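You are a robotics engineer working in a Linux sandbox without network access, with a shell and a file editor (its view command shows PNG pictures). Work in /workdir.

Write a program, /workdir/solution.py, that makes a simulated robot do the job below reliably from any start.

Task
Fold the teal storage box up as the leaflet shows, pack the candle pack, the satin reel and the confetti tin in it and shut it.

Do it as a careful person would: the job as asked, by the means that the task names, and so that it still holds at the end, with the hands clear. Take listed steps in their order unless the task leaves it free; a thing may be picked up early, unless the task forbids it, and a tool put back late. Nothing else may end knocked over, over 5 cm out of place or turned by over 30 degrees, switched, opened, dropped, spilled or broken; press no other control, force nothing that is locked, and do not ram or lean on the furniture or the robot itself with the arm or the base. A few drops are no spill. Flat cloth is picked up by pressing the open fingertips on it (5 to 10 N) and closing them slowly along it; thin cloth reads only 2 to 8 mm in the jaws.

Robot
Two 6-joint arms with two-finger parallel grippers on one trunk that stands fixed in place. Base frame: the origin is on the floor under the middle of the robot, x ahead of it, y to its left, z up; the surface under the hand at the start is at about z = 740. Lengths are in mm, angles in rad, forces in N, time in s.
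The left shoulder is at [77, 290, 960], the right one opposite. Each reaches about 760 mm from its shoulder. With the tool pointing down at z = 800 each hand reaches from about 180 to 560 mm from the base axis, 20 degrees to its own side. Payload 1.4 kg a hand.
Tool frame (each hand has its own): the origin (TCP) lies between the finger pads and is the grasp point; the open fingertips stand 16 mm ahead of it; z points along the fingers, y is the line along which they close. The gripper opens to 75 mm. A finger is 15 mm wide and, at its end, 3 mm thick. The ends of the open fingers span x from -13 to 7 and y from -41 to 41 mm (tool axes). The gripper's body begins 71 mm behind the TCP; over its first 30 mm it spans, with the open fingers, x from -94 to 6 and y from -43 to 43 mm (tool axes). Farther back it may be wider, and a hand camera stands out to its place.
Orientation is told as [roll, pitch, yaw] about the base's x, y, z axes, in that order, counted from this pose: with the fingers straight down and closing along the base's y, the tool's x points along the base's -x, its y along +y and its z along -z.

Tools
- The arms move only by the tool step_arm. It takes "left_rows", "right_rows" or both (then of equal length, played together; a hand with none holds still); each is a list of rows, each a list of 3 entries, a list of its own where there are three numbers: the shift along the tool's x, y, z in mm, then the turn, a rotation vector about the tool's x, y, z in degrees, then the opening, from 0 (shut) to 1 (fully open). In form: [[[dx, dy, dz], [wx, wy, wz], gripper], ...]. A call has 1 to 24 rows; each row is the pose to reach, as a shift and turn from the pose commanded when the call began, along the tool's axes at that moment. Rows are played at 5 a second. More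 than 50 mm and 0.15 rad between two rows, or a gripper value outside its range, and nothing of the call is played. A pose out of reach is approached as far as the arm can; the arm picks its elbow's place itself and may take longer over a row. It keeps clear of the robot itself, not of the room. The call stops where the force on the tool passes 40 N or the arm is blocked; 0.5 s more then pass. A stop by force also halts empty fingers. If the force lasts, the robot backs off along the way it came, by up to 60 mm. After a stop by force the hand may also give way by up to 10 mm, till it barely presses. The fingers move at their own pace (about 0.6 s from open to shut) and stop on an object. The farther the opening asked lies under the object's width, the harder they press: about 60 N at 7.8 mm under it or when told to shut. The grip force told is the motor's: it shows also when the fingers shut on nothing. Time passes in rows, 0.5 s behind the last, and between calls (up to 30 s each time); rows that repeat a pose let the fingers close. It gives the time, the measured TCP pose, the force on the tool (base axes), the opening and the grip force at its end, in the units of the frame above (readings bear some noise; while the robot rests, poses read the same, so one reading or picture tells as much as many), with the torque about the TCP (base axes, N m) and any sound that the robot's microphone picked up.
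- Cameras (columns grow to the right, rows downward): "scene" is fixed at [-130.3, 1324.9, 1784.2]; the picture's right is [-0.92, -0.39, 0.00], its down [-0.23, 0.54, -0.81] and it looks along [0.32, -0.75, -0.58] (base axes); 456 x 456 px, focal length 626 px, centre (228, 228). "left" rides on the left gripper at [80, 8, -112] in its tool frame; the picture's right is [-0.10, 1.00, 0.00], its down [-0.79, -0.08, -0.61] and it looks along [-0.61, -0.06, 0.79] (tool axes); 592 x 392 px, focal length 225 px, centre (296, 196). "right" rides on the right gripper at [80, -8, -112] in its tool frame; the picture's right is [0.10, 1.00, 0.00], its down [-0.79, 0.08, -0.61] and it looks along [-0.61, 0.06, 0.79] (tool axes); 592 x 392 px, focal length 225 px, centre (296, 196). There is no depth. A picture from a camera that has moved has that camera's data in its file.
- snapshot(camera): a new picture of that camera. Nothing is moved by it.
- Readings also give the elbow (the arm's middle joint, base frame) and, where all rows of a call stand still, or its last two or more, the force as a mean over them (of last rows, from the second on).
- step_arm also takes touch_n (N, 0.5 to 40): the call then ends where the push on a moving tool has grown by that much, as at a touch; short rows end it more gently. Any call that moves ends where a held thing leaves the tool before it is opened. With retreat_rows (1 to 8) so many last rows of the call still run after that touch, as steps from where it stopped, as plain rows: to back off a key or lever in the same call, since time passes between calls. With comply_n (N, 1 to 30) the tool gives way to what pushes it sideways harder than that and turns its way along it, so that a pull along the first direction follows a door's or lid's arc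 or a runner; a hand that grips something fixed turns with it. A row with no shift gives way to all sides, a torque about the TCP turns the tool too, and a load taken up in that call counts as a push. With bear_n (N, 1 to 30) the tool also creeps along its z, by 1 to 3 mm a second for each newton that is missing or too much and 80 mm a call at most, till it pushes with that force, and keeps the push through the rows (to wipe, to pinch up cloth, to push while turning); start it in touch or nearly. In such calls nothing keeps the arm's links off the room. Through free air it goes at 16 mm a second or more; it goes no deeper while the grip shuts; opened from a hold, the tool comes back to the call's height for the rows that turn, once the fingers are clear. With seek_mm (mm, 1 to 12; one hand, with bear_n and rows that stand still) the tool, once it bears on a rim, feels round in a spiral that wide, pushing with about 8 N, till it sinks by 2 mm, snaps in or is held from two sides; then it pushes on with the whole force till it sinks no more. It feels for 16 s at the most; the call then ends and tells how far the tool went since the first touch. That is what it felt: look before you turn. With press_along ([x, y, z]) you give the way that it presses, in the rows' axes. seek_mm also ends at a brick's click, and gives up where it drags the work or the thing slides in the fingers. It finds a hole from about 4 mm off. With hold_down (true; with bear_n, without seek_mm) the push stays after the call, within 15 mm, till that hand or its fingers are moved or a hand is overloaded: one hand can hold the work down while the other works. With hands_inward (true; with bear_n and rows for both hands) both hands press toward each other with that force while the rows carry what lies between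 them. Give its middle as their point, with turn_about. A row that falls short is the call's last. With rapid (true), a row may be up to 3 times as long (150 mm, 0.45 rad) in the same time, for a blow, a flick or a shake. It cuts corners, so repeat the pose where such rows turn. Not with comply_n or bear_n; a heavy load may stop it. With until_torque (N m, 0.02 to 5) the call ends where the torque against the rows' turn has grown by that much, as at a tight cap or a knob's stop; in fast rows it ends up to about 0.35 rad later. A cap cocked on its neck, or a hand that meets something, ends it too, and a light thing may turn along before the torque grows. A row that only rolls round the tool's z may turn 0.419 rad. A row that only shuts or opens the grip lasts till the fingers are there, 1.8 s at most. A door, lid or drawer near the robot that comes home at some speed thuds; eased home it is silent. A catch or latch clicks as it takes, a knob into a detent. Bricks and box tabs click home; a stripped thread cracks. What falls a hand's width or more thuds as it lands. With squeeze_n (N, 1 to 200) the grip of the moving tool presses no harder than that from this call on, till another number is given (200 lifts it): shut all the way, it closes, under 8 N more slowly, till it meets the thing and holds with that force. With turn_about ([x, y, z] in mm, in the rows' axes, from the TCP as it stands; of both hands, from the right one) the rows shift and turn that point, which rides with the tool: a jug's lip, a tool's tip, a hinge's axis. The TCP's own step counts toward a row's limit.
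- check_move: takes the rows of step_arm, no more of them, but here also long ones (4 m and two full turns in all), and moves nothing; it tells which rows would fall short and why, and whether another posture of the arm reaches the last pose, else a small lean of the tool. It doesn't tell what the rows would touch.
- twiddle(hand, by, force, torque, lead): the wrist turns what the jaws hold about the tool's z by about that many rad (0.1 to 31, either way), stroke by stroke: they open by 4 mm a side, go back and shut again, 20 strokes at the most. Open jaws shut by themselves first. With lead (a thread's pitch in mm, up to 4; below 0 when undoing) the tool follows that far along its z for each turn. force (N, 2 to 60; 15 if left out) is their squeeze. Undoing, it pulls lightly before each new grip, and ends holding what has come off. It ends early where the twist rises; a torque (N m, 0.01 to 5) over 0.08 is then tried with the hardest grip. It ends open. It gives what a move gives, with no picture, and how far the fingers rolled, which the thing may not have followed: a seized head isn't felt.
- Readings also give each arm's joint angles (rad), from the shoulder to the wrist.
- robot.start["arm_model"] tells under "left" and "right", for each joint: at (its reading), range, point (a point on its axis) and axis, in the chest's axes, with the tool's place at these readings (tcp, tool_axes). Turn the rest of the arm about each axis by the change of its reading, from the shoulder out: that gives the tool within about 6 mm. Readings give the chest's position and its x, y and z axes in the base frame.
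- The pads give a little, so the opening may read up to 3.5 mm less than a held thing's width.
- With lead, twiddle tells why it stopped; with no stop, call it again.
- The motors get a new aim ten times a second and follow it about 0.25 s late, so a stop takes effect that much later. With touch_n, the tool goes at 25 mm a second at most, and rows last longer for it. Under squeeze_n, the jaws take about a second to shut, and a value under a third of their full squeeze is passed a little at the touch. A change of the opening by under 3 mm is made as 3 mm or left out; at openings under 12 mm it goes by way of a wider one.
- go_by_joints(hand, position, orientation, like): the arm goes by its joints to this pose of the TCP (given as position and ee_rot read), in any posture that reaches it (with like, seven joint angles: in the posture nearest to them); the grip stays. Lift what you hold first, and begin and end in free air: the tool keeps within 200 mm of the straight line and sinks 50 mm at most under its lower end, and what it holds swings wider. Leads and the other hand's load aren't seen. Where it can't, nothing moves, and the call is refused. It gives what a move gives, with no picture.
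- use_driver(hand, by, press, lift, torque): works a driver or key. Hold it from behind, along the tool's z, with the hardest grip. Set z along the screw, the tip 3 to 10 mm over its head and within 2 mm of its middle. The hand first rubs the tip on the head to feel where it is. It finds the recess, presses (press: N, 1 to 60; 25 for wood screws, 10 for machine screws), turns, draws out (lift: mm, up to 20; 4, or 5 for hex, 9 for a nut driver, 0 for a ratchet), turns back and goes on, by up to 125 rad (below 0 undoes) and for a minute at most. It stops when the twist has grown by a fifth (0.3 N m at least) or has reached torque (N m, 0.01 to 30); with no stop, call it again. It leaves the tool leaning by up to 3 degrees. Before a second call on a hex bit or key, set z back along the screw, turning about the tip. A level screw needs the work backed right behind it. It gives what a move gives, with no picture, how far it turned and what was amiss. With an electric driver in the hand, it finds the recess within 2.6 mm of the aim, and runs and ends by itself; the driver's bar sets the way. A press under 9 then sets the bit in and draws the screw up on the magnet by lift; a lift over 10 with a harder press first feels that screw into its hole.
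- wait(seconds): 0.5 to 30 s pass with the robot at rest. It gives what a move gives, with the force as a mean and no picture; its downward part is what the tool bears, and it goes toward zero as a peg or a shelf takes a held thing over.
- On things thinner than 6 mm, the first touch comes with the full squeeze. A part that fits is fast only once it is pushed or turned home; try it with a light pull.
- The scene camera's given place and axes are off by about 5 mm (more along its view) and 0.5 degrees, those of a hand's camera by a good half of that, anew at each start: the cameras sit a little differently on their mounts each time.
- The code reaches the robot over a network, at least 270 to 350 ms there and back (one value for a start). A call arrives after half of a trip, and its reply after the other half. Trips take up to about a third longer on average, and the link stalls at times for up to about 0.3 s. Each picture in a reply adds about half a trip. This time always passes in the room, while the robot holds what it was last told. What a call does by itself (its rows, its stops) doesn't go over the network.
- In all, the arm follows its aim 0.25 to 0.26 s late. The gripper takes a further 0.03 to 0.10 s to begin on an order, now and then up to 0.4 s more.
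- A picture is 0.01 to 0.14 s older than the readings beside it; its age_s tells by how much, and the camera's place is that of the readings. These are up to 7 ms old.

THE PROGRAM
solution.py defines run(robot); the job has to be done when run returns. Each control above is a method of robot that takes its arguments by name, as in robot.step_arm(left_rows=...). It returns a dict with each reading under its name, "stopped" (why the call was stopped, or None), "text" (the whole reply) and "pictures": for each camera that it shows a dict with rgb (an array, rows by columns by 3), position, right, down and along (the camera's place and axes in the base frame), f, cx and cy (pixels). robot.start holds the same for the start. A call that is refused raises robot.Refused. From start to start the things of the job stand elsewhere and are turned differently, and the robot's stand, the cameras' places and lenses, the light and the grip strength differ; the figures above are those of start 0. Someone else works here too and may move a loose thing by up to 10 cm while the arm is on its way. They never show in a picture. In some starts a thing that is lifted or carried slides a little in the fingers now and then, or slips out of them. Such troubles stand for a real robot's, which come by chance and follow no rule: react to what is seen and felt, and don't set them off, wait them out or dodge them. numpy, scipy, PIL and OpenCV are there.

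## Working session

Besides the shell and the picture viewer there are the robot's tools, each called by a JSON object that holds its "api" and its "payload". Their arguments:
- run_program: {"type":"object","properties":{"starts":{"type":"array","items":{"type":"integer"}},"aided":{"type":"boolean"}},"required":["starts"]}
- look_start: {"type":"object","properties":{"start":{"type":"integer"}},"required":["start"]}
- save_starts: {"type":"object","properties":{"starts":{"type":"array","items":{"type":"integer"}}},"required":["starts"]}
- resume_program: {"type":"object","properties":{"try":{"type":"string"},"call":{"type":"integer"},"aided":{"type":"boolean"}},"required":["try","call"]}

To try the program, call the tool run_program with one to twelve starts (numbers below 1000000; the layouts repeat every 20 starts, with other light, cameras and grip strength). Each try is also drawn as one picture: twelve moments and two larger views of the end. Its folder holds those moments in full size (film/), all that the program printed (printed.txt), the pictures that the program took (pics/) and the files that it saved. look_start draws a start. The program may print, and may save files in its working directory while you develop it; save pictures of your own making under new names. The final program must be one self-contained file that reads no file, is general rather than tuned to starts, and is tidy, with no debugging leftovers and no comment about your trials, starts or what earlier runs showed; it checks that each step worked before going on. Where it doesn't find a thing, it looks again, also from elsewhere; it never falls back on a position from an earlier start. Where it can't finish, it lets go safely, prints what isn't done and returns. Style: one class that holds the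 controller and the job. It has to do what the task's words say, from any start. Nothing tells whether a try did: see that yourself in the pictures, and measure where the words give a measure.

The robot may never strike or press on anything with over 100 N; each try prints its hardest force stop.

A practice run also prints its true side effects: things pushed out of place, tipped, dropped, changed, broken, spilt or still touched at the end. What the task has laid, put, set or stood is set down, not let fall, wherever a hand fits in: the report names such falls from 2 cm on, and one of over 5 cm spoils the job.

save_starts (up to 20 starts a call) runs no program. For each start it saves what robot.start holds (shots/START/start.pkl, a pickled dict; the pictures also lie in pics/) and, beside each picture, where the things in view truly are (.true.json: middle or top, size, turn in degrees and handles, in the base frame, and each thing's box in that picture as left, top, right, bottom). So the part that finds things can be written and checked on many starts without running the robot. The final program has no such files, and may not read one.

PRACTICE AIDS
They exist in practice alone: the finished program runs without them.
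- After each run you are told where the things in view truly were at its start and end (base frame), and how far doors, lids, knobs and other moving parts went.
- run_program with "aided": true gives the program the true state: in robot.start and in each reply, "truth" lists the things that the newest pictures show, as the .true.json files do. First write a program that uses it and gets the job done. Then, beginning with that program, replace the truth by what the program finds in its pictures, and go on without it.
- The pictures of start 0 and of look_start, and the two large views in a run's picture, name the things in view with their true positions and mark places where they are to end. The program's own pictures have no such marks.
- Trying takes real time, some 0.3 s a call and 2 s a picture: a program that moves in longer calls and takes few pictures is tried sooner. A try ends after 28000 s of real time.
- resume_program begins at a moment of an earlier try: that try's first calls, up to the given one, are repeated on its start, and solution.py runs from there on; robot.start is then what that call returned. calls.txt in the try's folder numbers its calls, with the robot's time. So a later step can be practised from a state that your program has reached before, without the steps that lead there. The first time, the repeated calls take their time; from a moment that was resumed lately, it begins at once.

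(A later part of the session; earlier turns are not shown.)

```bash
cd /workdir; cat parts/70_sides.py parts/80_goods.py
```

```text
    # ------------------------------------------------------------------ side walls

    def poke(self, name, spot, degrees, attitude, clear=0.0, **others):
        """Pose, gap and force with which the shut fingertips hold a spot of a panel at an angle from outside."""
        i = self.index[name]
        frame = self.panel_frames(self.folded({name: degrees, **others}))[i]
        inward = frame[:3, 2]
        tip = max((attitude[:3, :3] @ (x, y, 0) for x in (-5, 6.5) for y in (-1.8, 1.8)), key=inward.dot)
        point = self.apply(frame, (*spot, -self.CARD / 2 - clear - inward @ tip))
        lever = (spot - self.hinge_points[i, :2]) @ self.panels[name][1]
        length = np.ptp(np.array(self.panels[name][3]) @ self.hinge_axes[i, :2])
        force = 0 if clear else self.CREASE_STIFFNESS * length * (degrees - self.sprung(degrees)) / lever
        return self.frame(attitude[:3, :3], point), 0, force * inward

    def fold_ear(self, hand, wall):
        """Push an ear far into the box and hold it there, so that it stays turned in."""
        name, side = f"{hand} {wall} ear", self.SIDE[hand]
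        spot, (first, last) = (132 * side, 84 * self.panels[wall][1][1]), np.array(self.EAR_ATTITUDES[name])

        def at(degrees, clear=0.0):
            return self.poke(name, spot, degrees, self.grip((0, 0, 0), *(first + (last - first) * degrees / 140)), clear)

        start, away = self.angle(name), self.shift(45 * side, 0, 30)
        self.move(150, **{hand: [(away @ at(start, 28)[0], 0), at(start, 28)]})
        self.move(60, 28, **{hand: [at(a) for a in np.linspace(start, 148, 9)]})
        self.move(90, **{hand: [at(115, 1), at(95, 1), at(75, 12)]})
        self.move(150, **{hand: away @ self.aimed(hand)})
        self.expect(name, 90, 6)
        self.expect(wall, self.angle(wall), 5)
        self.look("left", "right")

    def fold_right_ears(self):
        self.hold_front()
        self.fold_ear("right", "front")
        self.fold_ear("right", "back")

    def ear_grip(self, y, z):
        return self.grip((91, y, z), 90, 38)

    def draw_ear_down(self):
        """With both right ears pinched lightly, slide down the front one and take the back one along until its wall stands."""
        for _ in range(4):
            goal = self.apply(self.swing("back", self.UPRIGHT - self.angle("back")), self.where("right")[:3, 3])
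            self.creep("right", goal)
            self.expect("back", self.UPRIGHT - 1, 4)
            self.look("left", "right")
            if abs(self.angle("back") - self.UPRIGHT) < 1.7:
                return
        raise RuntimeError("the back wall does not follow its ear")

    def hold_ears(self):
        """Pinch the tips of both right ears together: one hand then keeps the front and the back wall upright."""
        if "right" in self.holding:
            return
        if "left" not in self.holding:
            self.hold_front()
        self.move(140, right=[(self.shift(50) @ self.ear_grip(-10, 100), 44), self.ear_grip(-10, 75)])
        self.look("left", "right")
        ear, drawn = (self.swing("back", degrees - 90) @ self.grip((91, 30, 27), 90, 46) for degrees in (self.angle("back"), 86))
        self.move(70, 2, {"squeeze_n": 200}, right=[ear, (ear, 0)])
        self.move(60, 1, right=[drawn, drawn, (drawn, 36), self.ear_grip(12, 23)])
        self.expect("back", 77, 5)
        self.look("left", "right")
        for _ in range(4):
            self.move(60, right=(self.ear_grip(12, 23), 22))
            self.move(60, 3, {"squeeze_n": 5}, right=(self.ear_grip(12, 23), 0))
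            if self.await_jaws("right") < 5 and self.reading["right_gripper_force"] < 13:
                break
        self.draw_ear_down()
        self.move(25, 3, {"squeeze_n": 200}, right=self.where("right"))
        self.move(25, right=(self.where("right"), 0, np.array([0, 0, -6.0])))
        self.holding["right"] = "right back ear"
        self.let_go("left")
        self.move(150, left=self.grip((-190, -30, 120), 30, 30))
        for name in ("front", "back", "right front ear", "right back ear"):
            self.expect(name, 89, 2 if "ear" in name else 10)
        self.disturb(3)
        self.look("left", "right")
        if not self.holds_card("right") or min(self.angle("front"), self.angle("back")) < 83:
            raise RuntimeError("the right ears are not both held")

    def fold_left_ears(self):
        self.hold_ears()
        self.move(150, left=(self.grip((-210, 50, 90), 80, 50, 10), 0))
        self.fold_ear("left", "back")
        self.move(150, left=self.grip((-200, -20, 90), 50, 40, 40))
        self.fold_ear("left", "front")

    def roll_side(self, hand):
        """Lift a side flap and lead it over the ears with one finger while the other backs its outer wall."""
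        side, holder = self.SIDE[hand], next(iter(self.holding))
        x, y = self.state[self.BOX_STATE][:2]

        def led(x, z, lean, gap, force=(0, 0)):
            attitude = self.rot([0, np.radians(lean) * side, 0]) @ self.grip((0, 0, 0), 90, 31)[:3, :3]
            return (self.frame(attitude, (x * side, -4, z)) @ self.shift(y=-side * gap / 2), gap,
                    np.array([force[0] * side, 0, force[1]]))

        self.reshape(self.place(x, y, -90, 19, 0, 12 * side))
        flat = self.inverse(self.box()) @ self.frame(self.rot([0, 0, -np.pi / 2]), (x, y, self.TABLE))
        self.move(150, **{hand: (flat @ led(255, 110, 48, 0)[0], 0)})
        self.look("left", "right")
        self.move(70, **{hand: [flat @ led(x, z, 50, 0)[0] for x, z in ((240, 45), (200, 32))]})
        self.reshape(self.place(x, y), press={holder: 4})
        self.move(45, **{hand: [led(180, 70, 50, 0), led(150, 97, 50, 30), led(112, 108, 50, 69), led(76, 102, 50, 69)]})
        for name, degrees in (("outer", 87), ("top", 20), ("inner", 10)):
            self.expect(f"{hand} {name}", degrees, 10)
        self.look("left", "right")
        self.clicks = 0
        self.move(50, **{hand: [led(49, 86, 48, 70, (-2, -0.5)), led(43, 64, 32, 62, (-1.5, -1.5)), led(48, 44, 16, 50, (0, -2.5)),
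                                led(60, 28, 2, 37, (0, -2.5)), led(74, 21, 0, 23, (0, -2))]})
        self.move(30, 4, **{hand: led(90, 21, 0, 0)})
        self.lock_side(hand)

    def lock_side(self, hand):
        """Pinch the rolled wall, then tilt the hand so that the inner finger drives the tabs into their slots."""
        side, rolled = self.SIDE[hand], 6.5 < self.await_jaws(hand) < 13
        for name, degrees in (("outer", 90), ("top", 81), ("inner", 99), ("front ear", 90), ("back ear", 90)):
            self.expect(f"{hand} {name}", degrees, 0.5)
        if not rolled:
            raise RuntimeError(f"the {hand} wall did not roll over the ears")
        for _ in range(4):
            held = self.where(hand)
            for degrees in (0, 6, 12, 14):
                if self.clicks < 2:
                    tilted = self.about([0, -np.radians(degrees) * side, 0], held[:3, 3] + (0, 0, 18)) @ held
                    self.move(30, 3, {"squeeze_n": 8}, **{hand: (tilted, 0, np.array([2.0 * side, 0, -4]) * (degrees > 0))})
            self.let_go(hand, 28, 0)
            self.move(50, **{hand: self.side_grip(hand)})
            if self.clicks >= 2:
                break
            self.move(40, 4, **{hand: (self.side_grip(hand), 0)})
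        self.let_go(hand, 30, 60)
        self.expect("front", self.UPRIGHT, 1)
        self.expect("back", self.UPRIGHT, 2)
        self.look("left", "right")
        if not self.clicks:
            raise RuntimeError(f"the tabs of the {hand} wall did not click")

    def side_grip(self, hand):
        return self.grip((90 * self.SIDE[hand], -4, 24), 90, 31)

    def hold_side(self):
        """Have the left hand hold the box by its finished left wall."""
        if "left" not in self.holding:
            self.move(140, left=(self.side_grip("left") @ self.shift(z=-60), 36))
            self.move(60, 3, {"squeeze_n": 30}, left=[self.side_grip("left"), (self.side_grip("left"), 0)])
            self.grasp("left", "left back ear", 90)

    def close_left(self):
        self.hold_ears()
        self.roll_side("left")

    def close_right(self):
        self.hold_side()
        if "right" in self.holding:
            self.let_go("right", 30, 20)
            self.move(120, right=[self.shift(x, -10, 58) @ self.aimed("right") for x in (0, 60)])
            self.expect("right front ear", 85, 4)
            self.expect("right back ear", 85, 4)
        self.look("left", "right")
        self.roll_side("right")

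    def present_box(self):
        """Set the box where the right hand reaches into it, and stand back to watch it."""
        self.hold_side()
        self.move(150, right=self.shift(150, -20, 30) @ self.side_grip("right") @ self.shift(z=-60))
        self.reshape(self.place(390, 90))
        self.let_go("left", 30, 60)
        self.move(150, left=self.shift(-60, 0, 30) @ self.aimed("left"))
        self.home("left")
        self.disturb(4)
        self.look("left", "right")

    # ------------------------------------------------------------------ the goods

    def patches(self, view, name):
        """The outlines of the largest patches of a good's colour in a view."""
        rgb = cv2.GaussianBlur(view["rgb"].astype(np.float32), (0, 0), 0.8)
        white = np.median(rgb[rgb.min(2) >= np.percentile(rgb.min(2), 85)], axis=0)
        hue, saturation, value = cv2.split(cv2.cvtColor(rgb / white, cv2.COLOR_RGB2HSV))
        its_hue, palest = self.GOODS[name]["colour"]
        mask = (np.abs(hue - its_hue) < 18) & (saturation > palest) & (value > 0.12) & (view["hidden"] == 0)
        mask = cv2.morphologyEx(mask.astype(np.uint8), cv2.MORPH_CLOSE, np.ones((7, 7)))
        mask = cv2.morphologyEx(mask, cv2.MORPH_OPEN, np.ones((3, 3)))
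        contours = cv2.findContours(mask, cv2.RETR_EXTERNAL, cv2.CHAIN_APPROX_NONE)[0]
        return [c[:, 0] for c in sorted(contours, key=cv2.contourArea)[:-5:-1] if cv2.contourArea(c) > 60]

    def fit_good(self, name, view, contour):
        """The place (x, y and yaw in the room) that gives a good this outline, and by how many mm it misfits."""
        good = self.GOODS[name]
        plan = np.multiply([(1, 1), (1, -1), (-1, 1), (-1, -1)] if good["oblong"] else self.COMPASS, good["half size"])
        solid = np.array([(x, y, z) for x, y in plan for z in good["heights"]])
        extremes = contour[(contour @ self.COMPASS.T).argmax(0)]
        free = cv2.dilate(view["hidden"], np.ones((5, 5)), borderValue=1)[extremes[:, 1], extremes[:, 0]] == 0
        camera = self.camera(view)
        ray = camera[:3, :3] @ np.r_[extremes.mean(0) - (view["cx"], view["cy"]), view["f"]]
        guess = camera[:3, 3] + ray * (self.FLOOR + 12 - camera[2, 3]) / min(ray[2], -1)

        def misfit(place):
            local = self.apply(self.inverse(camera) @ self.frame(self.rot([0, 0, place[2]]), (*place[:2], self.FLOOR)), solid)
            beyond = (self.project(view, local) @ self.COMPASS.T).max(0) - (extremes * self.COMPASS).sum(1) - 1
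            return np.where(free, beyond, np.minimum(beyond, 0)) * local[:, 2].mean() / view["f"]

        best = min((least_squares(misfit, (*guess[:2], yaw), loss="soft_l1", x_scale=(9, 9, 0.3), max_nfev=25)
                    for yaw in ((-1.6, -0.6, 0.5) if good["oblong"] else (0,))), key=lambda fit: fit.cost)
        return best.x, np.abs(best.fun).sum() / free.sum() if free.mean() > 0.55 else np.inf

    def spot_good(self, name, view):
        """Where a view shows a good, as x, y and yaw (degrees) in the box frame, or None."""
        for contour in self.patches(view, name):
            (x, y, yaw), misfit = self.fit_good(name, view, contour)
            if misfit < 3.5 and 235 < x < 720 and abs(y) < 600:
                return np.r_[self.apply(self.inverse(self.box()), (x, y, self.FLOOR))[:2], np.degrees(yaw) + 90 - self.askew()]
        return None

    def over_good(self, spot, lean, height=0.0, back=0.0):
        """Hand pose that takes a good lying at x, y and yaw, or waits above and before it."""
        heading = self.frame(self.rot([0, 0, np.radians(spot[2])]), (*spot[:2], self.FLOOR - self.TABLE))
        return heading @ self.grip((0, 4 - back, 7.5 + height), 90, lean)

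    def find_good(self, name):
        """Look for a good from one place after another."""
        room = self.inverse(self.box())
        for x, y, facing in ((345, -175, 0), (430, -200, 0), (320, -130, 30), (380, -300, -10)):
            self.move(170, 1, right=(room @ self.grip((x, y, 865), facing), self.FULL_GAP))
            spot = self.spot_good(name, self.look("right")[0])
            if spot is not None:
                return spot
        raise RuntimeError(f"the {name} is not to be seen")

    def pick_good(self, name):
        """Close in on a good until two looks in a row agree on its place, and lift it."""
        good, spot = self.GOODS[name], self.find_good(name)

        def headed(spot):
            if spot is None:
                raise RuntimeError(f"the {name} has gone from its place")
            return np.r_[spot[:2], (spot[2] + 70) % 180 - 70 if good["oblong"] else -self.askew()]

        nearer = headed(spot)
        for _ in range(4):
            self.move(150, 1, right=self.over_good(nearer, 14, 55, 12))
            spot = headed(self.spot_good(name, self.look("right")[0]))
            self.move(120, 1, right=self.over_good(spot, good["lean"], 28))
            self.settle("right")
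            nearer = headed(self.spot_good(name, self.take_view("right")))
            if np.linalg.norm((nearer - spot) * (1, 0.6, 0.5)) < 9:
                break
        else:
            raise RuntimeError(f"the place of the {name} is unclear")
        self.move(50, 1, right=self.over_good(spot, good["lean"]))
        self.settle("right")
        self.move(100, 4, {"squeeze_n": 25}, right=(self.aimed("right"), 0))
        self.await_jaws("right")
        self.move(80, right=self.over_good(spot, good["lean"], 30))
        self.check_load(name)

    def check_load(self, name):
        if not 38 < self.gap_now("right") < 56:
            raise RuntimeError(f"the {name} is not in the hand")

    def stow_good(self, name):
        """Fetch a good and set it down on its place in the box."""
        good = self.GOODS[name]
        (x, y), lean = good["slot"], good["lean"]
        self.pick_good(name)
        self.disturb(3)
        self.look("left")
        entry = -24
        self.move(130, right=[self.over_good((along, entry, 0), lean, height) for along, height in ((215, 36), (140, 80))])
        self.check_load(name)
        self.move(110, 1, right=self.over_good((x, entry, 0), lean, 78))
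        self.check_load(name)
        self.look("left", "right")
        self.move(60, right=[self.over_good((x, along, 0), lean, height) for along, height in
                             ((np.clip(y, -22, 8), 68), (min(y, 12), 35), (min(y, 20), 6))])
        self.move(30, 1, right=[self.over_good((x, y, 0), lean, 3), (self.over_good((x, y, 0), lean, -1), 0, np.array([0, 0, -2.0]))])
        self.move(40, 3, right=(self.aimed("right"), self.gap_now("right") + 9))
        self.move(90, 0, {"squeeze_n": 200}, right=[self.over_good((x, y, 0), lean, 25), self.over_good((x, entry, 0), lean, 80)])
        self.move(150, right=self.over_good((215, entry - 10, 0), lean, 90))
```

```bash
cd /workdir; cat parts/85_lid.py parts/90_job.py; cat B build.py S; cat dev/hooks.py
```

```text
    # ------------------------------------------------------------------ the lid

    def take_flaps(self, **names):
        """Take hold of flaps of the upright lid, each hand from its own side."""
        held = {}
        for hand, name in names.items():
            side, (x, y, lean) = self.SIDE[hand], (57, 256, 90) if name == "tuck" else (115, 178, 49)
            upright = self.panel_frames()[self.index[name]] @ self.frame(self.rot([-np.pi / 2, 0, 0]), (x * side, y, 0))
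            held[hand] = upright @ self.grip((0, 0, 0), 90 + 90 * side, lean)
        self.move(150, **{hand: (pose @ self.shift(z=-65), 44) for hand, pose in held.items()})
        self.look("left", "right")
        self.move(50, 3, **{hand: [pose, (pose, 0)] for hand, pose in held.items()})
        for hand, name in names.items():
            self.grasp(hand, name, self.angle(name))

    def crease_lid(self):
        """Fold each wing well over, and the tuck forward, while the other hand holds the lid by a wing."""
        self.take_flaps(left="left wing", right="right wing")
        self.reshape(self.place(400, 90), {"right wing": 115})
        self.look("left", "right")
        self.reshape(angles={"right wing": 55, "left wing": 115})
        self.look("left", "right")
        self.reshape(self.place(410, 160), {"left wing": 56})
        self.let_go("right", 30, 60)
        self.take_flaps(right="tuck")
        self.reshape(angles={"tuck": 97})
        self.look("left", "right")
        self.reshape(self.place(410, 50), {"tuck": 48})
        self.let_go("right", 30, 70)
        self.let_go("left", 30, 60)
        self.disturb(5)
        self.look("left", "right")

    def enter_wings(self):
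        """On each side, push the wing in with one finger and tip the lid with the other until the wings are inside the walls."""
        def astride(hand, lid, degrees, gap, press=0.0, clear=0.0):
            side, name = self.SIDE[hand], hand + " wing"
            attitude = self.rot([np.radians(0.75 * lid), 0, 0]) @ self.grip((0, 0, 0), 90 + 98 * side, 58)[:3, :3]
            tip = self.poke(name, ((82 + min(gap, 37)) * side, 196), max(degrees, self.angle(name)), attitude, lid=lid)[0]
            return self.shift(clear * side) @ tip @ self.shift(y=-side * gap / 2), gap, press * np.array([0, -0.3, -1])

        def both(*stages):
            return {hand: [astride(hand, *stage) for stage in stages] for hand in self.HANDS}

        lid = self.angle("lid")
        self.move(150, **both((lid, 0, 50, 0, 35), (lid, 0, 50, 0, 20)))
        self.look("left", "right")
        self.move(40, 1, **both((lid, 0, 50), (lid, 80, 50), (lid, 100, 50), (lid, 108, 37)))
        self.move(40, 3, **both((20, 108, 37, 2), (40, 108, 36, 3), (55, 108, 32, 3), (63, 108, 30, 3)))
        self.move(40, **both((62, 88, 31, 1), (62, 88, 31, 1, 8)))
        self.move(80, **both((60, 88, 50, 0, 40)))
        self.expect("lid", 44, 8)
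        self.expect("left wing", 88, 2)
        self.expect("right wing", 88, 2)
        self.disturb(12)
        self.look("left", "right", creases=("lid", "left wing", "right wing"))
        if self.angle("lid") < 28 or min(self.angle("left wing"), self.angle("right wing")) < 80:
            raise RuntimeError("the wings are not inside the walls")

    def tuck_in(self):
        """With the left hand behind the box, fold the tuck under with one finger and push the lid down with the other."""
        def astride(y, z, gap=64, force=(0, 0), roll=0.8):
            attitude = self.rot([roll, 0, 0]) @ self.grip((0, 0, 0), 180, 35)[:3, :3]
            return self.frame(attitude, (10, y, z + 3)) @ self.shift(y=-gap / 2), gap, np.r_[0, force]

        def on_tuck(lid, degrees):
            return self.apply(self.panel_frames(self.folded({"lid": lid, "tuck": degrees}))[self.index["tuck"]], (0, 275, -1.4))[1:]

        fence, (y, z) = self.grip((0, 61, 42), 40, 40, -15), on_tuck(self.angle("lid"), self.angle("tuck"))
        self.move(150, left=[(self.shift(-125, 15, 45) @ fence, 0), self.shift(0, 16) @ fence],
                  right=[(self.shift(110) @ astride(y, z + 35)[0], 64), astride(y, z + 25)])
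        self.look("left", "right")
        lid, start = self.angle("lid"), self.angle("tuck")
        stages = [astride(*on_tuck(lid, start)), astride(*on_tuck(lid + 3, max(start, 72)), 64, (0.5, -2)),
                  astride(*on_tuck(50, 92), 64, (2.3, -2)), astride(-41, 88, 64, (3.5, -1)), astride(-43, 80, 46, (2.8, -1.5)),
                  astride(-45, 70, 37, (2, -3.5)), astride(-50, 67, 32, (1.2, -4)), astride(-72, 72, 46, (0, -3), 0.3)]
        self.move(25, 1, left=[(fence, 0, force * (0, -0.8, 0)) for _, _, force in stages], right=stages)
        self.move(70, left=self.shift(0, 16) @ fence, right=astride(-75, 130, 46, (0, 0), 0.2))
        self.move(150, left=self.shift(-120, 16, 40) @ fence)
        self.home("left", "right")
        self.expect("lid", 74, 5)
        self.expect("tuck", 101, 3)
        self.disturb(12)
        self.look("left", "right", creases=("lid", "tuck"))
        if self.angle("lid") < 62 or self.angle("tuck") < 85:
            raise RuntimeError("the tuck is not inside the front wall")

    def press_lid(self):
        def at(lid, clear=0.0):
            return self.poke("lid", (0, 210), lid, self.grip((0, 0, 0), 150, 25), clear)[0]

        start = self.angle("lid")
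        self.move(150, right=(at(start, 30), 0))
        self.look("left", "right")
        self.move(30, 20, right=[at(start), (at(max(start, 80)), 0, np.array([0, 0, -3.0])), (at(91), 0, np.array([0, 0, -5.0]))])
        self.move(40, right=[at(90), at(90, 40)])
        self.home("right")
        self.expect("lid", 90, 6)
        self.expect("tuck", 89, 1)
        self.disturb(5)
        self.look("left", "right")
        if self.angle("lid") < 87:
            raise RuntimeError("the lid is not down")

    # ------------------------------------------------------------------ the job

    def withdraw(self):
        """Set down what is held, let go, take both hands clear and see how the box stands."""
        self.holding = {hand: name for hand, name in self.holding.items() if self.holds_card(hand)}
        x, y, z = self.box()[:3, 3]
        if self.holding and z > self.TABLE + 5:
            with suppress(*self.troubles):
                if len(self.holding) > 1:
                    self.let_go("right")
            with suppress(*self.troubles):
                self.reshape(self.place(x, y))
        self.lies_flat()
        for hand in sorted(self.HANDS, key=self.holding.__contains__):
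            with suppress(*self.troubles):
                self.let_go(hand, min(self.gap_now(hand) + 25, self.FULL_GAP), 30)
            with suppress(*self.troubles):
                pose = self.where(hand)
                lifted = self.shift(z=max(95 - pose[2, 3], 0)) @ pose
                self.move(100, **{hand: [lifted, self.shift(200 * self.SIDE[hand] - pose[0, 3]) @ lifted]})
            with suppress(*self.troubles):
                self.home(hand)
        self.holding = {}
        self.disturb(10)

    def run(self):
        steps = {"find the blank": self.survey,
                 "raise the front wall": self.raise_front,
                 "raise the back wall": self.raise_back,
                 "fold the right ears in": self.fold_right_ears,
                 "fold the left ears in": self.fold_left_ears,
                 "roll and lock the left wall": self.close_left,
                 "roll and lock the right wall": self.close_right,
                 "set the box ready": self.present_box,
                 **{f"pack the {name}": partial(self.stow_good, name) for name in self.GOODS},
                 "crease the flaps of the lid": self.crease_lid,
                 "put the wings in": self.enter_wings,
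                 "put the tuck in": self.tuck_in,
                 "shut the lid": self.press_lid}
        for number, (name, step) in enumerate(steps.items()):
            if not self.attempt(name, step):
                print("Not done:", "; ".join(list(steps)[number:]))
                return
        print("The box is folded, packed and shut.")

    def attempt(self, name, step, tries=3):
        """Do a step; where it goes wrong, stand back, look and begin it again. Tells whether it is done."""
        for _ in range(tries):
            try:
                step()
                return True
            except self.troubles as trouble:
                print(f"Trying to {name}: {trouble}")
                self.withdraw()
                self.observe(self.HANDS, list(self.panels)[1:])
        return False
#!/bin/bash
# B "code" [try call]
{ cat /workdir/dev/hooks.py; echo "def experiment(d):"; echo "$1" | sed 's/^/    /'; } > /workdir/dev/e1.py
/workdir/build.py /workdir/dev/e1.py $2 $3
#!/usr/bin/env python3
"""build.py exp.py [try call]  |  build.py final"""
import sys,glob,pickle,base64
src=''.join(open(f).read() for f in sorted(glob.glob('/workdir/parts/*.py')))
open('/workdir/dev/core.py','w').write(src)
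if len(sys.argv)<2: sys.exit()
if sys.argv[1]=='final':
    src=src.rstrip()+'\n\n\ndef run(robot):\n    BoxPacker(robot).run()\n'
else:
    saved=''
    if len(sys.argv)>2: saved=base64.b64encode(pickle.load(open(glob.glob(f'/workdir/runs/{sys.argv[2]}*')[0]+'/states.pkl','rb'))[int(sys.argv[3])]).decode()
    src+=f'\nSAVED={saved!r}\n'+open('/workdir/dev/harness.py').read()+open('/workdir/dev/common.py').read()+open(sys.argv[1]).read()
compile(src,'s','exec'); open('/workdir/solution.py','w').write(src)
#!/bin/bash
# S run : outcome per start
n=$(basename $(ls -d /workdir/runs/${1}* | tail -1) | cut -d_ -f1); for d in /workdir/runs/${n}_*; do echo "$(basename $d): $(grep STEP $d/log.txt | cut -d' ' -f1 | tr -d '\n') $(grep STEP $d/log.txt | tail -1 | cut -d' ' -f3-)"; grep -E "FAIL|FINISHED|MOVED|Error|\] end|force|thud" $d/log.txt | cut -c1-200; done
def _aj(s,hand):
    g=BoxPacker.await_jaws(s,hand); s.log('jaws',s.hs(hand)); return g
Dev.await_jaws=_aj
def led(d, x, z, lean, gap, force=(0, 0), side=1):
    attitude = d.rot([0, np.radians(lean) * side, 0]) @ d.grip((0, 0, 0), 90, 31)[:3, :3]
    return (d.frame(attitude, (x * side, -4, z)) @ d.shift(y=-side * gap / 2), gap, np.array([force[0] * side, 0, force[1]]))
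Dev.lim={}
Dev.clicks=0
def tilt(d,h):
    w=d.where(h); return 'tilt %.1f yaw %.1f'%(np.degrees(np.arcsin(w[2,1])),np.degrees(np.arcsin(w[1,1])))
def ang(d,tag,side='left'):
    T={}
    for h in ('left','right'):
        d.robot.snapshot(camera=h); T.update({short(t['name']):t['now'] for t in d.truth if 'now' in t})
    k=side[0].upper(); o,t,i=[T.get(k+x,np.nan) for x in 'oti']; a=np.radians(np.cumsum([o,t,i]))
    d.log(tag,'o%.1f t%.1f i%.1f'%(o,t,i),'edge x%.1f z%.1f'%(93.5+np.cos(a)@[61,6.8,61.9],1.4+np.sin(a)@[61,6.8,61.9]),*['%s%.1f'%(n,T[n]) for n in ('F','B',k+'fe',k+'be') if n in T],d.hs(side),tilt(d,side),'N%.0f'%d.reading[side+'_gripper_force'])
def _ls(s,hand):
    ang(s,'ROLLED',hand); BoxPacker.lock_side(s,hand)
Dev.lock_side=_ls
```

```bash
cd /workdir; cat parts/30_blank.py parts/40_see.py parts/45_lens.py
```

```text
    # ------------------------------------------------------------------ the blank

    def build_blank(self):
        """Panels as (parent, outward direction, distance of the crease, outline), and points on their edges."""
        def mirrored(outline):
            return [(-x, y) for x, y in outline[::-1]]

        def whole(half):
            return half + mirrored(half)

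        def arc(x, y, radius, start, end):
            return [(x + radius * np.cos(a), y + radius * np.sin(a)) for a in np.radians(np.linspace(start, end, 5))]

        ear = [(90, 59.8), (141, 59.8), (145, 63.8), (145, 100), (119, 114.2), (90, 116)]
        self.panels = {
            "base": (None, None, None, whole([(93.5, -56.5), (93.5, 56.5)])),
            "front": ("base", (0, -1), 56.5, whole(arc(0, -117.3, 11, 90, 0) + [(90, -117.3), (90, -56.5)])),
            "back": ("base", (0, 1), 56.5, whole([(90, 56.5), (90, 117.7)])),
            "lid": ("back", (0, 1), 117.7, whole([(82, 117.7), (82, 228)])),
            "tuck": ("lid", (0, 1), 228, whole([(78.6, 228)] + arc(58, 263.6, 20.6, 0, 90)))}
        sides = {
            "front ear": ("front", 90, [(x, -y) for x, y in ear[::-1]]),
            "back ear": ("back", 90, ear),
            "outer": ("base", 93.5, [(93.5, -58), (154.5, -58), (154.5, 58), (93.5, 58)]),
            "top": ("outer", 154.5, [(154.5, -54.5), (161.3, -54.3), (161.3, 54.3), (154.5, 54.5)]),
            "inner": ("top", 161.3, [(161.3, -54.3), (223.2, -51), (223.2, 51), (161.3, 54.3)]),
            "wing": ("lid", 82, [(82, 120.5), (92, 122.7), (105, 129.2), (118, 141.3), (129, 155.6),
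                                 (136.6, 169), (136.6, 204), (82, 223)])}
        for side, sign in (("right ", 1), ("left ", -1)):
            for name, (parent, crease, outline) in sides.items():
                self.panels[side + name] = (side + parent if parent in sides else parent, (sign, 0), crease,
                                            outline if sign > 0 else mirrored(outline))
        self.index = {name: i for i, name in enumerate(self.panels)}
        self.carried = np.eye(len(self.panels), dtype=bool)
        self.plan = np.full((900, 1000), -1, np.int8)
        self.hinge_axes, self.hinge_points = np.zeros((2, len(self.panels), 3))
        for i, (parent, outward, crease, outline) in enumerate(self.panels.values()):
            cv2.fillPoly(self.plan, [np.round((np.array(outline) + (250, 140)) * 32).astype(np.int32)], i, shift=4)
            if parent:
                self.carried[i] |= self.carried[self.index[parent]]
                self.hinge_axes[i, :2], self.hinge_points[i, :2] = (outward[1], -outward[0]), np.multiply(outward, crease)
        loops = [(i, panel[3], False) for i, panel in enumerate(self.panels.values())]
        for x in (-87.6, 87.6):
            for y in (-30, 30):
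                loops.append((0, [(x - 2.4, y - 11.7), (x - 2.4, y + 11.7), (x + 2.4, y + 11.7), (x + 2.4, y - 11.7)], True))
        rim = []
        for owner, outline, is_slot in loops:
            for start, end in zip(np.array(outline), np.roll(outline, -1, axis=0)):
                length = np.linalg.norm(end - start)
                count = int(length / 4)
                for part in (np.arange(count) + 0.5) / max(count, 1):
                    point, normal = start + part * (end - start), (end - start)[::-1] * (1, -1) / length
                    beyond = -1 if is_slot else self.panel_at(point + 0.8 * normal)
                    if beyond < owner:
                        rim.append([*point, *normal, owner, beyond])
        rim = np.array(rim)
        self.rim_points, self.rim_normals = rim[:, :2], rim[:, 2:4]
        self.rim_owner, self.rim_beyond = rim[:, 4].astype(int), rim[:, 5].astype(int)

    def panel_at(self, points):
        columns = np.clip(np.round((points[..., 0] + 250) * 2), 0, 999).astype(int)
        rows = np.clip(np.round((points[..., 1] + 140) * 2), 0, 899).astype(int)
        return self.plan[rows, columns]

    def box(self, state=None):
        place = (self.state if state is None else state)[self.BOX_STATE]
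        return self.frame(self.rot([place[3], place[4], 0]) @ self.rot([0, 0, place[5]]), place[:3])

    def angle(self, name):
        return np.degrees(self.state[self.CREASE_STATE + self.index[name]])

    def panel_frames(self, state=None):
        """For each panel, the move from the flat blank's middle plane to its place in the box frame."""
        angles = (self.state if state is None else state)[self.CREASE_STATE:]
        frames = [self.shift(z=self.CARD / 2)]
        for i, panel in list(enumerate(self.panels.values()))[1:]:
            frames.append(frames[self.index[panel[0]]] @ self.about(self.hinge_axes[i] * angles[i], self.hinge_points[i]))
        return np.array(frames)

    def visible_rim(self, frames, eye):
        """Edge points that show from an eye: their numbers, places, outward normals and tangents."""
        axes = frames[self.rim_owner, :3, :3]
        points = np.einsum("nij,nj->ni", axes[:, :, :2], self.rim_points) + frames[self.rim_owner, :3, 3]
        normals = np.einsum("nij,nj->ni", axes[:, :, :2], self.rim_normals)
        tangents = np.cross(axes[:, :, 2], normals)
        views = (eye - points) / np.linalg.norm(eye - points, axis=1, keepdims=True)
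        facing = (views * axes[:, :, 2]).sum(1)
        across = np.cross(tangents, views)
        across *= (np.sign((across * normals).sum(1)) / (np.linalg.norm(across, axis=1) + 1e-9))[:, None]
        onward = np.einsum("nij,nj->ni", frames[self.rim_beyond, :3, :2], self.rim_normals)
        cut = self.rim_beyond < 0
        shown = (np.abs(facing) > 0.12) & (cut | ((onward * across).sum(1) < -0.1))
        points = points + np.where(cut[:, None], axes[:, :, 2] * np.sign(facing)[:, None], across) * self.CARD / 2
        for i, frame in enumerate(frames):
            local_eye, local = (eye - frame[:3, 3]) @ frame[:3, :3], (points - frame[:3, 3]) @ frame[:3, :3]
            behind = np.flatnonzero(shown & (local[:, 2] * local_eye[2] < 0) & (self.rim_owner != i) & (self.rim_beyond != i))
            hits = local_eye + (local[behind] - local_eye) * (local_eye[2] / (local_eye[2] - local[behind, 2:]))
            shown[behind[self.panel_at(hits) == i]] = False
        return np.flatnonzero(shown), points[shown], across[shown], tangents[shown]

    # ------------------------------------------------------------------ seeing

    def told_camera(self, picture):
        axes = np.array([picture["right"], picture["down"], picture["along"]]).T
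        return self.frame(Rotation.from_matrix(axes).as_matrix(), picture["position"])

    def lens(self, hand, errors=None):
        """The camera's true pose on its hand."""
        errors = self.state[self.ARM_STATE[hand]] if errors is None else errors
        mount = self.mount[hand]
        return self.frame(self.rot(errors[15:18]) @ mount[:3, :3], mount[:3, 3] + errors[12:15])

    def camera(self, view, errors=None):
        return self.true_pose(view["hand"], view["joints"], errors) @ self.lens(view["hand"], errors)

    @staticmethod
    def project(view, points):
        return points[..., :2] / np.maximum(points[..., 2:], 1.0) * view["f"] + (view["cx"] - 0.5, view["cy"] - 0.5)

    def hand_solids(self, gap, margin=0.0):
        """Corner points of convex solids that make up a hand, in its own frame."""
        solids = []
        for sign in (-1, 1):
            for pair in zip(self.FINGER, self.FINGER[1:]):
                solids.append([(x, sign * y, z + margin * (z == 0)) for z, back, thick in pair
                               for x in (back - margin, 6.5 + margin) for y in (gap / 2 - margin, gap / 2 + thick + margin)])
        solids.append([(x, y, z) for x in (-94, 6.5 + margin) for y in (-45 - margin, 45 + margin) for z in (-76 + margin, -100)])
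        solids.append([(x, y, z) for x in (-78, -10) for y in (-34, 34) for z in (-100, -230)])
        return np.array(solids, float)

    def take_view(self, hand, picture=None):
        """A hand camera's picture with its tealness and a mask of where the hands hide the scene."""
        view = dict(picture or self.robot.snapshot(camera=hand)["pictures"][hand], hand=hand)
        told = self.told_camera(view) @ self.inverse(self.mount[hand])
        view["joints"] = self.solve_joints(hand, told, self.joints(hand))[0]
        red, green, blue = cv2.split(cv2.GaussianBlur(view["rgb"].astype(np.float32), (0, 0), 0.7))
        view["teal"] = np.minimum((green + blue) / 2, green * 1.04) - red
        view["purity"] = view["teal"] / (green + 12) * (blue < 1.25 * green + 4)
        view["hidden"] = np.zeros(red.shape, np.float32)
        to_camera = self.inverse(self.camera(view))
        for other in self.HANDS:
            pose = self.inverse(self.lens(hand)) if other == hand else to_camera @ self.true_pose(other, self.joints(other))
            for solid in self.apply(pose, self.hand_solids(self.reading[other + "_finger_gap"], 2.5)):
                if solid[:, 2].max() > 20 and (other == hand or solid[:, 2].min() > 5):
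                    corners = self.project(view, solid[solid[:, 2] > 5])
                    cv2.fillConvexPoly(view["hidden"], cv2.convexHull(corners.round().astype(np.int32)), 1.0)
        view["hidden"][int(1.6 * view["cy"]):, int(0.45 * view["cx"]):int(1.55 * view["cx"])] = 1
        view["rays"] = self.sample_rays(view)
        return view

    def edge_model(self, view, state):
        """The edge points that a view should show in a state, with their pixels and outward directions."""
        frames = self.panel_frames(state)
        eye = self.inverse(self.box(state)) @ self.camera(view, state[self.ARM_STATE[view["hand"]]])
        numbers, points, across, tangents = self.visible_rim(frames, eye[:3, 3])
        to_camera = self.inverse(eye)
        local = self.apply(to_camera, points)
        pixels = self.project(view, local)
        keep = (local[:, 2] > 25) & (np.abs(pixels - (view["cx"], view["cy"])) < (view["cx"] - 3, view["cy"] - 3)).all(1)
        keep[keep] = view["hidden"][pixels[keep, 1].astype(int), pixels[keep, 0].astype(int)] == 0
        pixels, local = pixels[keep], local[keep]
        normals = (self.project(view, local + tangents[keep] @ eye[:3, :3]) - pixels)[:, ::-1] * (1, -1)
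        normals /= np.linalg.norm(normals, axis=1, keepdims=True) + 1e-9
        outward = ((self.project(view, local + across[keep] @ eye[:3, :3]) - pixels) * normals).sum(1)
        return {"numbers": numbers[keep], "points": points[keep], "local": local, "pixels": pixels,
                "normals": normals * np.sign(outward)[:, None], "scale": np.abs(outward), "frames": frames, "eye": eye}

    @staticmethod
    def find_edges(view, model, windows):
        """Along each normal, the offset of the likeliest step down from teal, and whether there is one."""
        count = len(model["pixels"])
        if not count:
            return np.zeros(0), np.zeros(0, bool)
        windows = np.broadcast_to(windows, count)[:, None]
        half = np.ceil(windows.max()) + 2.5
        offsets = np.arange(-half, half + 0.1, 0.5)
        grid = (model["pixels"][:, None] + model["normals"][:, None] * offsets[:, None]).astype(np.float32)
        teal, purity, hidden = (cv2.remap(view[key], grid, None, cv2.INTER_LINEAR, borderValue=border)
                                for key, border in (("teal", 0), ("purity", 0), ("hidden", 1)))
        offsets, slope = offsets[4:-4], teal[:, 2:-6] - teal[:, 6:-2]
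        drop = (teal[:, 1:-7] - np.minimum(teal[:, 6:-2], teal[:, 7:-1])) / np.maximum(teal[:, 1:-7], 18)
        valid = (purity[:, :-8] > 0.22) & (hidden[:, :-8] + hidden[:, 8:] == 0) & (drop > 0.35) & (np.abs(offsets) <= windows)
        valid[:, 1:-1] &= (slope[:, 1:-1] >= slope[:, 2:]) & (slope[:, 1:-1] >= slope[:, :-2])
        merit = valid * np.minimum(drop, 0.7) * np.exp(-0.8 * (offsets / windows) ** 2)
        best, rows = np.clip(merit.argmax(1), 1, len(offsets) - 2), np.arange(count)
        before, at, after = slope[rows, best - 1], slope[rows, best], slope[rows, best + 1]
        return offsets[best] + 0.25 * np.clip((before - after) / (before - 2 * at + after + 1e-6), -1, 1), merit[rows, best] > 0

    def edge_jacobian(self, view, state, model):
        """How each edge point moves along its normal in the picture with each part of the state."""
        local, normals, arm = model["local"], model["normals"], self.ARM_STATE[view["hand"]]
        pull = np.c_[normals, -(normals * local[:, :2]).sum(1) / local[:, 2]] * view["f"] / local[:, 2:]
        camera, box = self.camera(view, state[arm]), self.box(state)
        if "twists" not in view:
            view["twists"] = np.array([self.twist(camera, self.camera(view, state[arm] + step)) / 1e-5
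                                       for step in np.eye(24) * 1e-5]).T
        jac = np.zeros((len(local), len(state)))
        in_room, in_box = pull @ camera[:3, :3].T, pull @ model["eye"][:3, :3].T
        jac[:, arm] = -np.c_[in_room, np.cross(local @ camera[:3, :3].T, in_room)] @ view["twists"]
        jac[:, self.BOX_STATE] = np.c_[in_room, np.cross(model["points"] @ box[:3, :3].T, in_room)]
        for i, frame in list(enumerate(model["frames"]))[1:]:
            moved = self.carried[self.rim_owner[model["numbers"]], i]
            lever = model["points"][moved] - self.apply(frame, self.hinge_points[i])
            jac[moved, self.CREASE_STATE + i] = np.cross(lever, in_box[moved]) @ frame[:3, :3] @ self.hinge_axes[i]
        return jac

    def fit(self, views, state, widths=(24, 16, 10, 6, 4, 3, 2, 2)):
        """Pull a state onto the edges seen, held by the present estimate; gives it and its covariance."""
        cov = self.cov
        for width in widths:
            parts = []
            for view in views:
                model = self.edge_model(view, state)
                jac = self.edge_jacobian(view, state, model)
                slack = 1.2 + 0.6 * model["scale"]
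                windows = np.maximum(np.minimum(2.5 * np.sqrt(((jac @ self.cov) * jac).sum(1)) + slack, width), slack)
                offsets, found = self.find_edges(view, model, windows)
                parts.append(np.c_[jac, offsets, windows, np.hypot(1.0, 1.2 * model["scale"])][found])
            parts = np.vstack(parts)
            jac, (offsets, windows, sigmas) = parts[:, :-3], parts[:, -3:].T
            offsets = offsets + jac @ (state - self.state)
            change = state - self.state
            for spread in (1.0, 0.6, 0.4, 0.4):
                weights = 1 / (1 + ((offsets - jac @ change) / (spread * windows)) ** 2) ** 2 / (sigmas ** 2 + (windows / 5) ** 2)
                cov = np.linalg.solve(np.eye(len(state)) + self.cov @ (jac.T * weights) @ jac, self.cov)
                change = cov @ (jac.T * weights) @ offsets
            state = self.state + change
        return state, (cov + cov.T) / 2

    def support(self, view, state=None, panels=None, slack=1.5):
        """How many of the edge points due in a view are found there, and how many are due."""
        model = self.edge_model(view, self.state if state is None else state)
        found = self.find_edges(view, model, slack + 0.5 * model["scale"])[1]
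        if panels:
            found = found[np.isin(self.rim_owner[model["numbers"]], [self.index[p] for p in panels])]
        return int(found.sum()), len(found)

    def age(self, view):
        """The local part of an arm's error fades as the arm moves on."""
        hand = view["hand"]
        kept = 0.9 * np.exp(-np.linalg.norm(view["joints"] - self.seen_at[hand]) / 0.3)
        local = np.arange(self.ARM_STATE[hand].stop - 6, self.ARM_STATE[hand].stop)
        self.state[local] *= kept
        self.cov[local] *= kept
        self.cov[:, local] *= kept
        self.cov[local, local] += (1 - kept ** 2) * np.square(self.ARM_SIGMA[-6:])
        self.seen_at[hand] = view["joints"]

    def expect(self, name, degrees, spread):
        """Start a crease's estimate afresh."""
        i = self.CREASE_STATE + self.index[name]
        self.cov[i], self.cov[:, i] = 0, 0
        self.state[i], self.cov[i, i] = np.radians(degrees), np.radians(spread) ** 2

    def disturb(self, slide, lift=0.0):
        """Allow that the box has slid or tipped by about so many mm."""
        self.cov[self.BOX_STATE, self.BOX_STATE] += np.diag(np.square([slide, slide, lift, lift / 80, lift / 80, slide / 120]))

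    def sample_rays(self, view):
        """A grid of a view's rays, which of them meet teal, and which end too far off for that to be telling."""
        teal, hidden = view["purity"] > 0.25, view["hidden"] > 0
        rows, columns = np.multiply(np.nonzero((teal & ~hidden | ~binary_fill_holes(teal | hidden))[::9, ::9]), 9)
        rays, camera = np.c_[columns - view["cx"], rows - view["cy"], np.full(len(rows), view["f"])], self.camera(view)
        ways = rays @ camera[:3, :3].T
        ends = camera[:3, 3] + ways * (self.TABLE - camera[2, 3]) / np.minimum(ways[:, 2:], -1)
        return rays, teal[rows, columns], (ends[:, 0] > 690) | (np.abs(ends[:, 1] - 100) > 450)

    def mismatch(self, views, state):
        """How badly the box's silhouette in a state covers the teal in some views, from 0 to 1."""
        wrong, right = 0, 30
        to_panels = np.linalg.inv(self.box(state) @ self.panel_frames(state))
        for view in views:
            rays, teal, far = view["rays"]
            eyes = to_panels @ self.camera(view, state[self.ARM_STATE[view["hand"]]])
            rays = rays @ eyes[:, :3, :3].transpose(0, 2, 1)
            depth = -eyes[:, 2:3, 3] / rays[..., 2]
            hit = self.panel_at(eyes[:, None, :2, 3] + rays[..., :2] * depth[..., None])
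            covered = ((hit == np.arange(len(eyes))[:, None]) & (depth > 0)).any(0)
            wrong, right = wrong + np.where(covered, ~teal, teal & ~far).sum(), right + (covered & teal).sum()
        return wrong / (wrong + right)

    def search(self, views, state, place=True, creases=()):
        """Vary the box's place on the table and some creases, one at a time, for the best silhouette."""
        spans = {self.CREASE_STATE + self.index[name]: 1.2 for name in creases}
        if place:
            spans.update(zip(self.BOX_STATE.start + np.array([0, 1, 5]), (100, 100, 0.4)))
        for zoom in (1, 0.6, 0.4, 0.25, 0.15, 0.08):
            for i, span in spans.items():
                trials = state + np.outer((0, 1, -1, 2, -2, 3, -3, 4, -4), np.eye(len(state))[i]) * span * zoom / 4
                state = min(trials, key=lambda trial: self.mismatch(views, trial) + 0.01 * abs(trial[i] - self.state[i]) / span)
        return state

    def agreement(self, views, state):
        """How well a state explains some views: the share of its edges found, less its silhouette's mismatch."""
        found, due = np.sum([self.support(view, state) for view in views], axis=0)
        return (found + 15) / (due + 25) - self.mismatch(views, state)

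    def observe(self, hands, creases=()):
        """Update the estimate from new pictures. Where they agree badly with it, search for a box that no hand holds
        and for the angles of some creases. Gives how far the box then turned out to be from where it was thought."""
        views = self.views = [self.take_view(hand) for hand in hands]
        for view in views:
            self.age(view)
        best, before, moved = self.fit(views, self.state), self.box(), 0.0
        merit = self.agreement(views, best[0])
        if creases or (merit < 0.55 and not self.holding):
            self.state = self.search(views, self.state, not self.holding, creases)
            self.disturb(0 if self.holding else 12)
            for name in creases:
                self.expect(name, self.angle(name), 8)
            other = self.fit(views, self.state)
            if self.agreement(views, other[0]) > merit + 0.12:
                best, moved = other, np.linalg.norm(self.twist(before, self.box(other[0]))[:2])
        self.state, self.cov = best
        return moved

    def look(self, *hands, creases=()):
        if self.observe(hands, creases) > 25:
            raise RuntimeError("the box has shifted")
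        return self.views

    def overhead(self, view, image, height, cell):
        """An image laid out on a level plane, rows along x from 100 and columns along y from -500."""
        x, y = np.meshgrid(np.arange(100, 800, cell), np.arange(-500, 600, cell), indexing="ij")
        local = self.apply(self.inverse(self.camera(view)), np.stack([x, y, np.full(x.shape, height)], -1))
        return cv2.remap(image, self.project(view, local).astype(np.float32), None, cv2.INTER_LINEAR) * (local[..., 2] > 20)

    def locate_blank(self, view):
        """Search the table for the flat blank's outline and fit it; tells whether it is there."""
        cell, size = 5.0, 125
        vote = np.where(view["purity"] > 0.25, 1, -1).astype(np.float32) * (1 - view["hidden"])
        table = np.pad(self.overhead(view, vote, self.TABLE + self.CARD, cell), size // 2).astype(np.float32)
        x, y = (np.indices((size, size)) - size // 2) * cell
        best = (-np.inf,)
        for yaw in np.radians(np.arange(-270, 90, 4)):
            shape = self.panel_at(np.stack([x * np.cos(yaw) + y * np.sin(yaw), y * np.cos(yaw) - x * np.sin(yaw)], -1)) >= 0
            shape = shape.astype(np.float32)
            merit = cv2.matchTemplate(table, 2 * shape - cv2.dilate(shape, np.ones((7, 7))), cv2.TM_CCORR)
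            _, top, _, (column, row) = cv2.minMaxLoc(merit)
            best = max(best, (top, 100 + row * cell, -500 + column * cell, yaw))
        self.state[self.BOX_STATE] = (best[1], best[2], self.TABLE, 0, 0, best[3])
        self.disturb(20)
        state, cov = self.fit([view], self.state)
        found, due = self.support(view, state)
        if found < max(80, 0.5 * due):
            return False
        self.state, self.cov = state, cov
        return True

    def fit_lens(self, view):
        """Refine where the camera sits on its hand from the outline of the open fingers."""
        hand = view["hand"]
        half = self.reading[hand + "_finger_gap"] / 2
        points, tangents, outward = [], [], []
        for sign in (-1, 1):
            for start, end, count, side in self.FINGER_OUTLINE:
                line = (np.linspace(start, end, count) + (0, half, 0)) * (1, sign, 1)
                points += list(line)
                tangents += [(line[-1] - line[0]) * 0.01] * count
                outward += [np.multiply(side, (1, sign, 1))] * count
        points = np.array(points)
        light = cv2.GaussianBlur(view["rgb"][..., 1].astype(np.float32), (0, 0), 0.7)
        arm = self.ARM_STATE[hand]
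        state = self.state
        for width in (14, 10, 6, 4, 2, 2):
            lens = self.lens(hand, state[arm])
            pixels, ahead, beside = (self.project(view, self.apply(self.inverse(lens), points + step))
                                     for step in (0, tangents, outward))
            normals = (ahead - pixels)[:, ::-1] * (1, -1)
            normals *= (np.sign(((beside - pixels) * normals).sum(1)) / np.linalg.norm(normals, axis=1))[:, None]
            offsets = np.arange(-width - 1, width + 1.1, 0.25)
            grid = (pixels[:, None] + normals[:, None] * offsets[:, None]).astype(np.float32)
            profile = cv2.remap(light, grid, None, cv2.INTER_CUBIC)
            rise = profile[:, 8:] - profile[:, :-8]
            contrast = rise / (profile[:, :-8] + 10)
            contrast[:, 1:-1] *= (rise[:, 1:-1] >= rise[:, 2:]) & (rise[:, 1:-1] >= rise[:, :-2])
            jac = np.zeros((len(points), len(state)))
            for i in range(12, 18):
                nudged = self.inverse(self.lens(hand, state[arm] + np.eye(24)[i] * 1e-4))
                jac[:, arm.start + i] = ((self.project(view, self.apply(nudged, points)) - pixels) * normals).sum(1) / 1e-4
            change = state - self.state
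            seen = offsets[5 + contrast[:, 1:-1].argmax(1)] + jac @ change
            for spread in (1.0, 0.5, 0.3):
                weights = (contrast[:, 1:-1].max(1) > 0.12) / (1 + ((seen - jac @ change) / (spread * width)) ** 2) ** 2
                cov = np.linalg.solve(np.eye(len(state)) + self.cov @ (jac.T * weights) @ jac, self.cov)
                change = cov @ (jac.T * weights) @ seen
            state = self.state + change
        if (weights > 0.3).mean() < 0.65:
            return False
        self.state, self.cov = state, (cov + cov.T) / 2
        return True

    def survey(self):
        """Find the blank, and learn the arms' errors by viewing it from several sides."""
        views = [self.take_view(hand, self.reading["pictures"].get(hand)) for hand in self.HANDS]
        for view in views:
            self.fit_lens(view)
        found = self.locate_blank(views[0])
        for left, right in ((((340, 240, 900), -50, 10), ((370, -20, 900), 60, 15)), (((330, 200, 850), 0, 0), ((340, 0, 840), 20, 25)),
                            (((430, 280, 840), -95, 30), ((420, 40, 850), 100, 25, 60))):
            room = self.inverse(self.box())
            self.move(150, 1, left=room @ self.grip(*left), right=room @ self.grip(*right))
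            found = found or any(self.locate_blank(self.take_view(hand)) for hand in self.HANDS)
            if found:
                self.observe(self.HANDS)
        if not found:
            raise RuntimeError("the blank is not to be seen")
        self.home(*self.HANDS)
        self.observe(self.HANDS)
```

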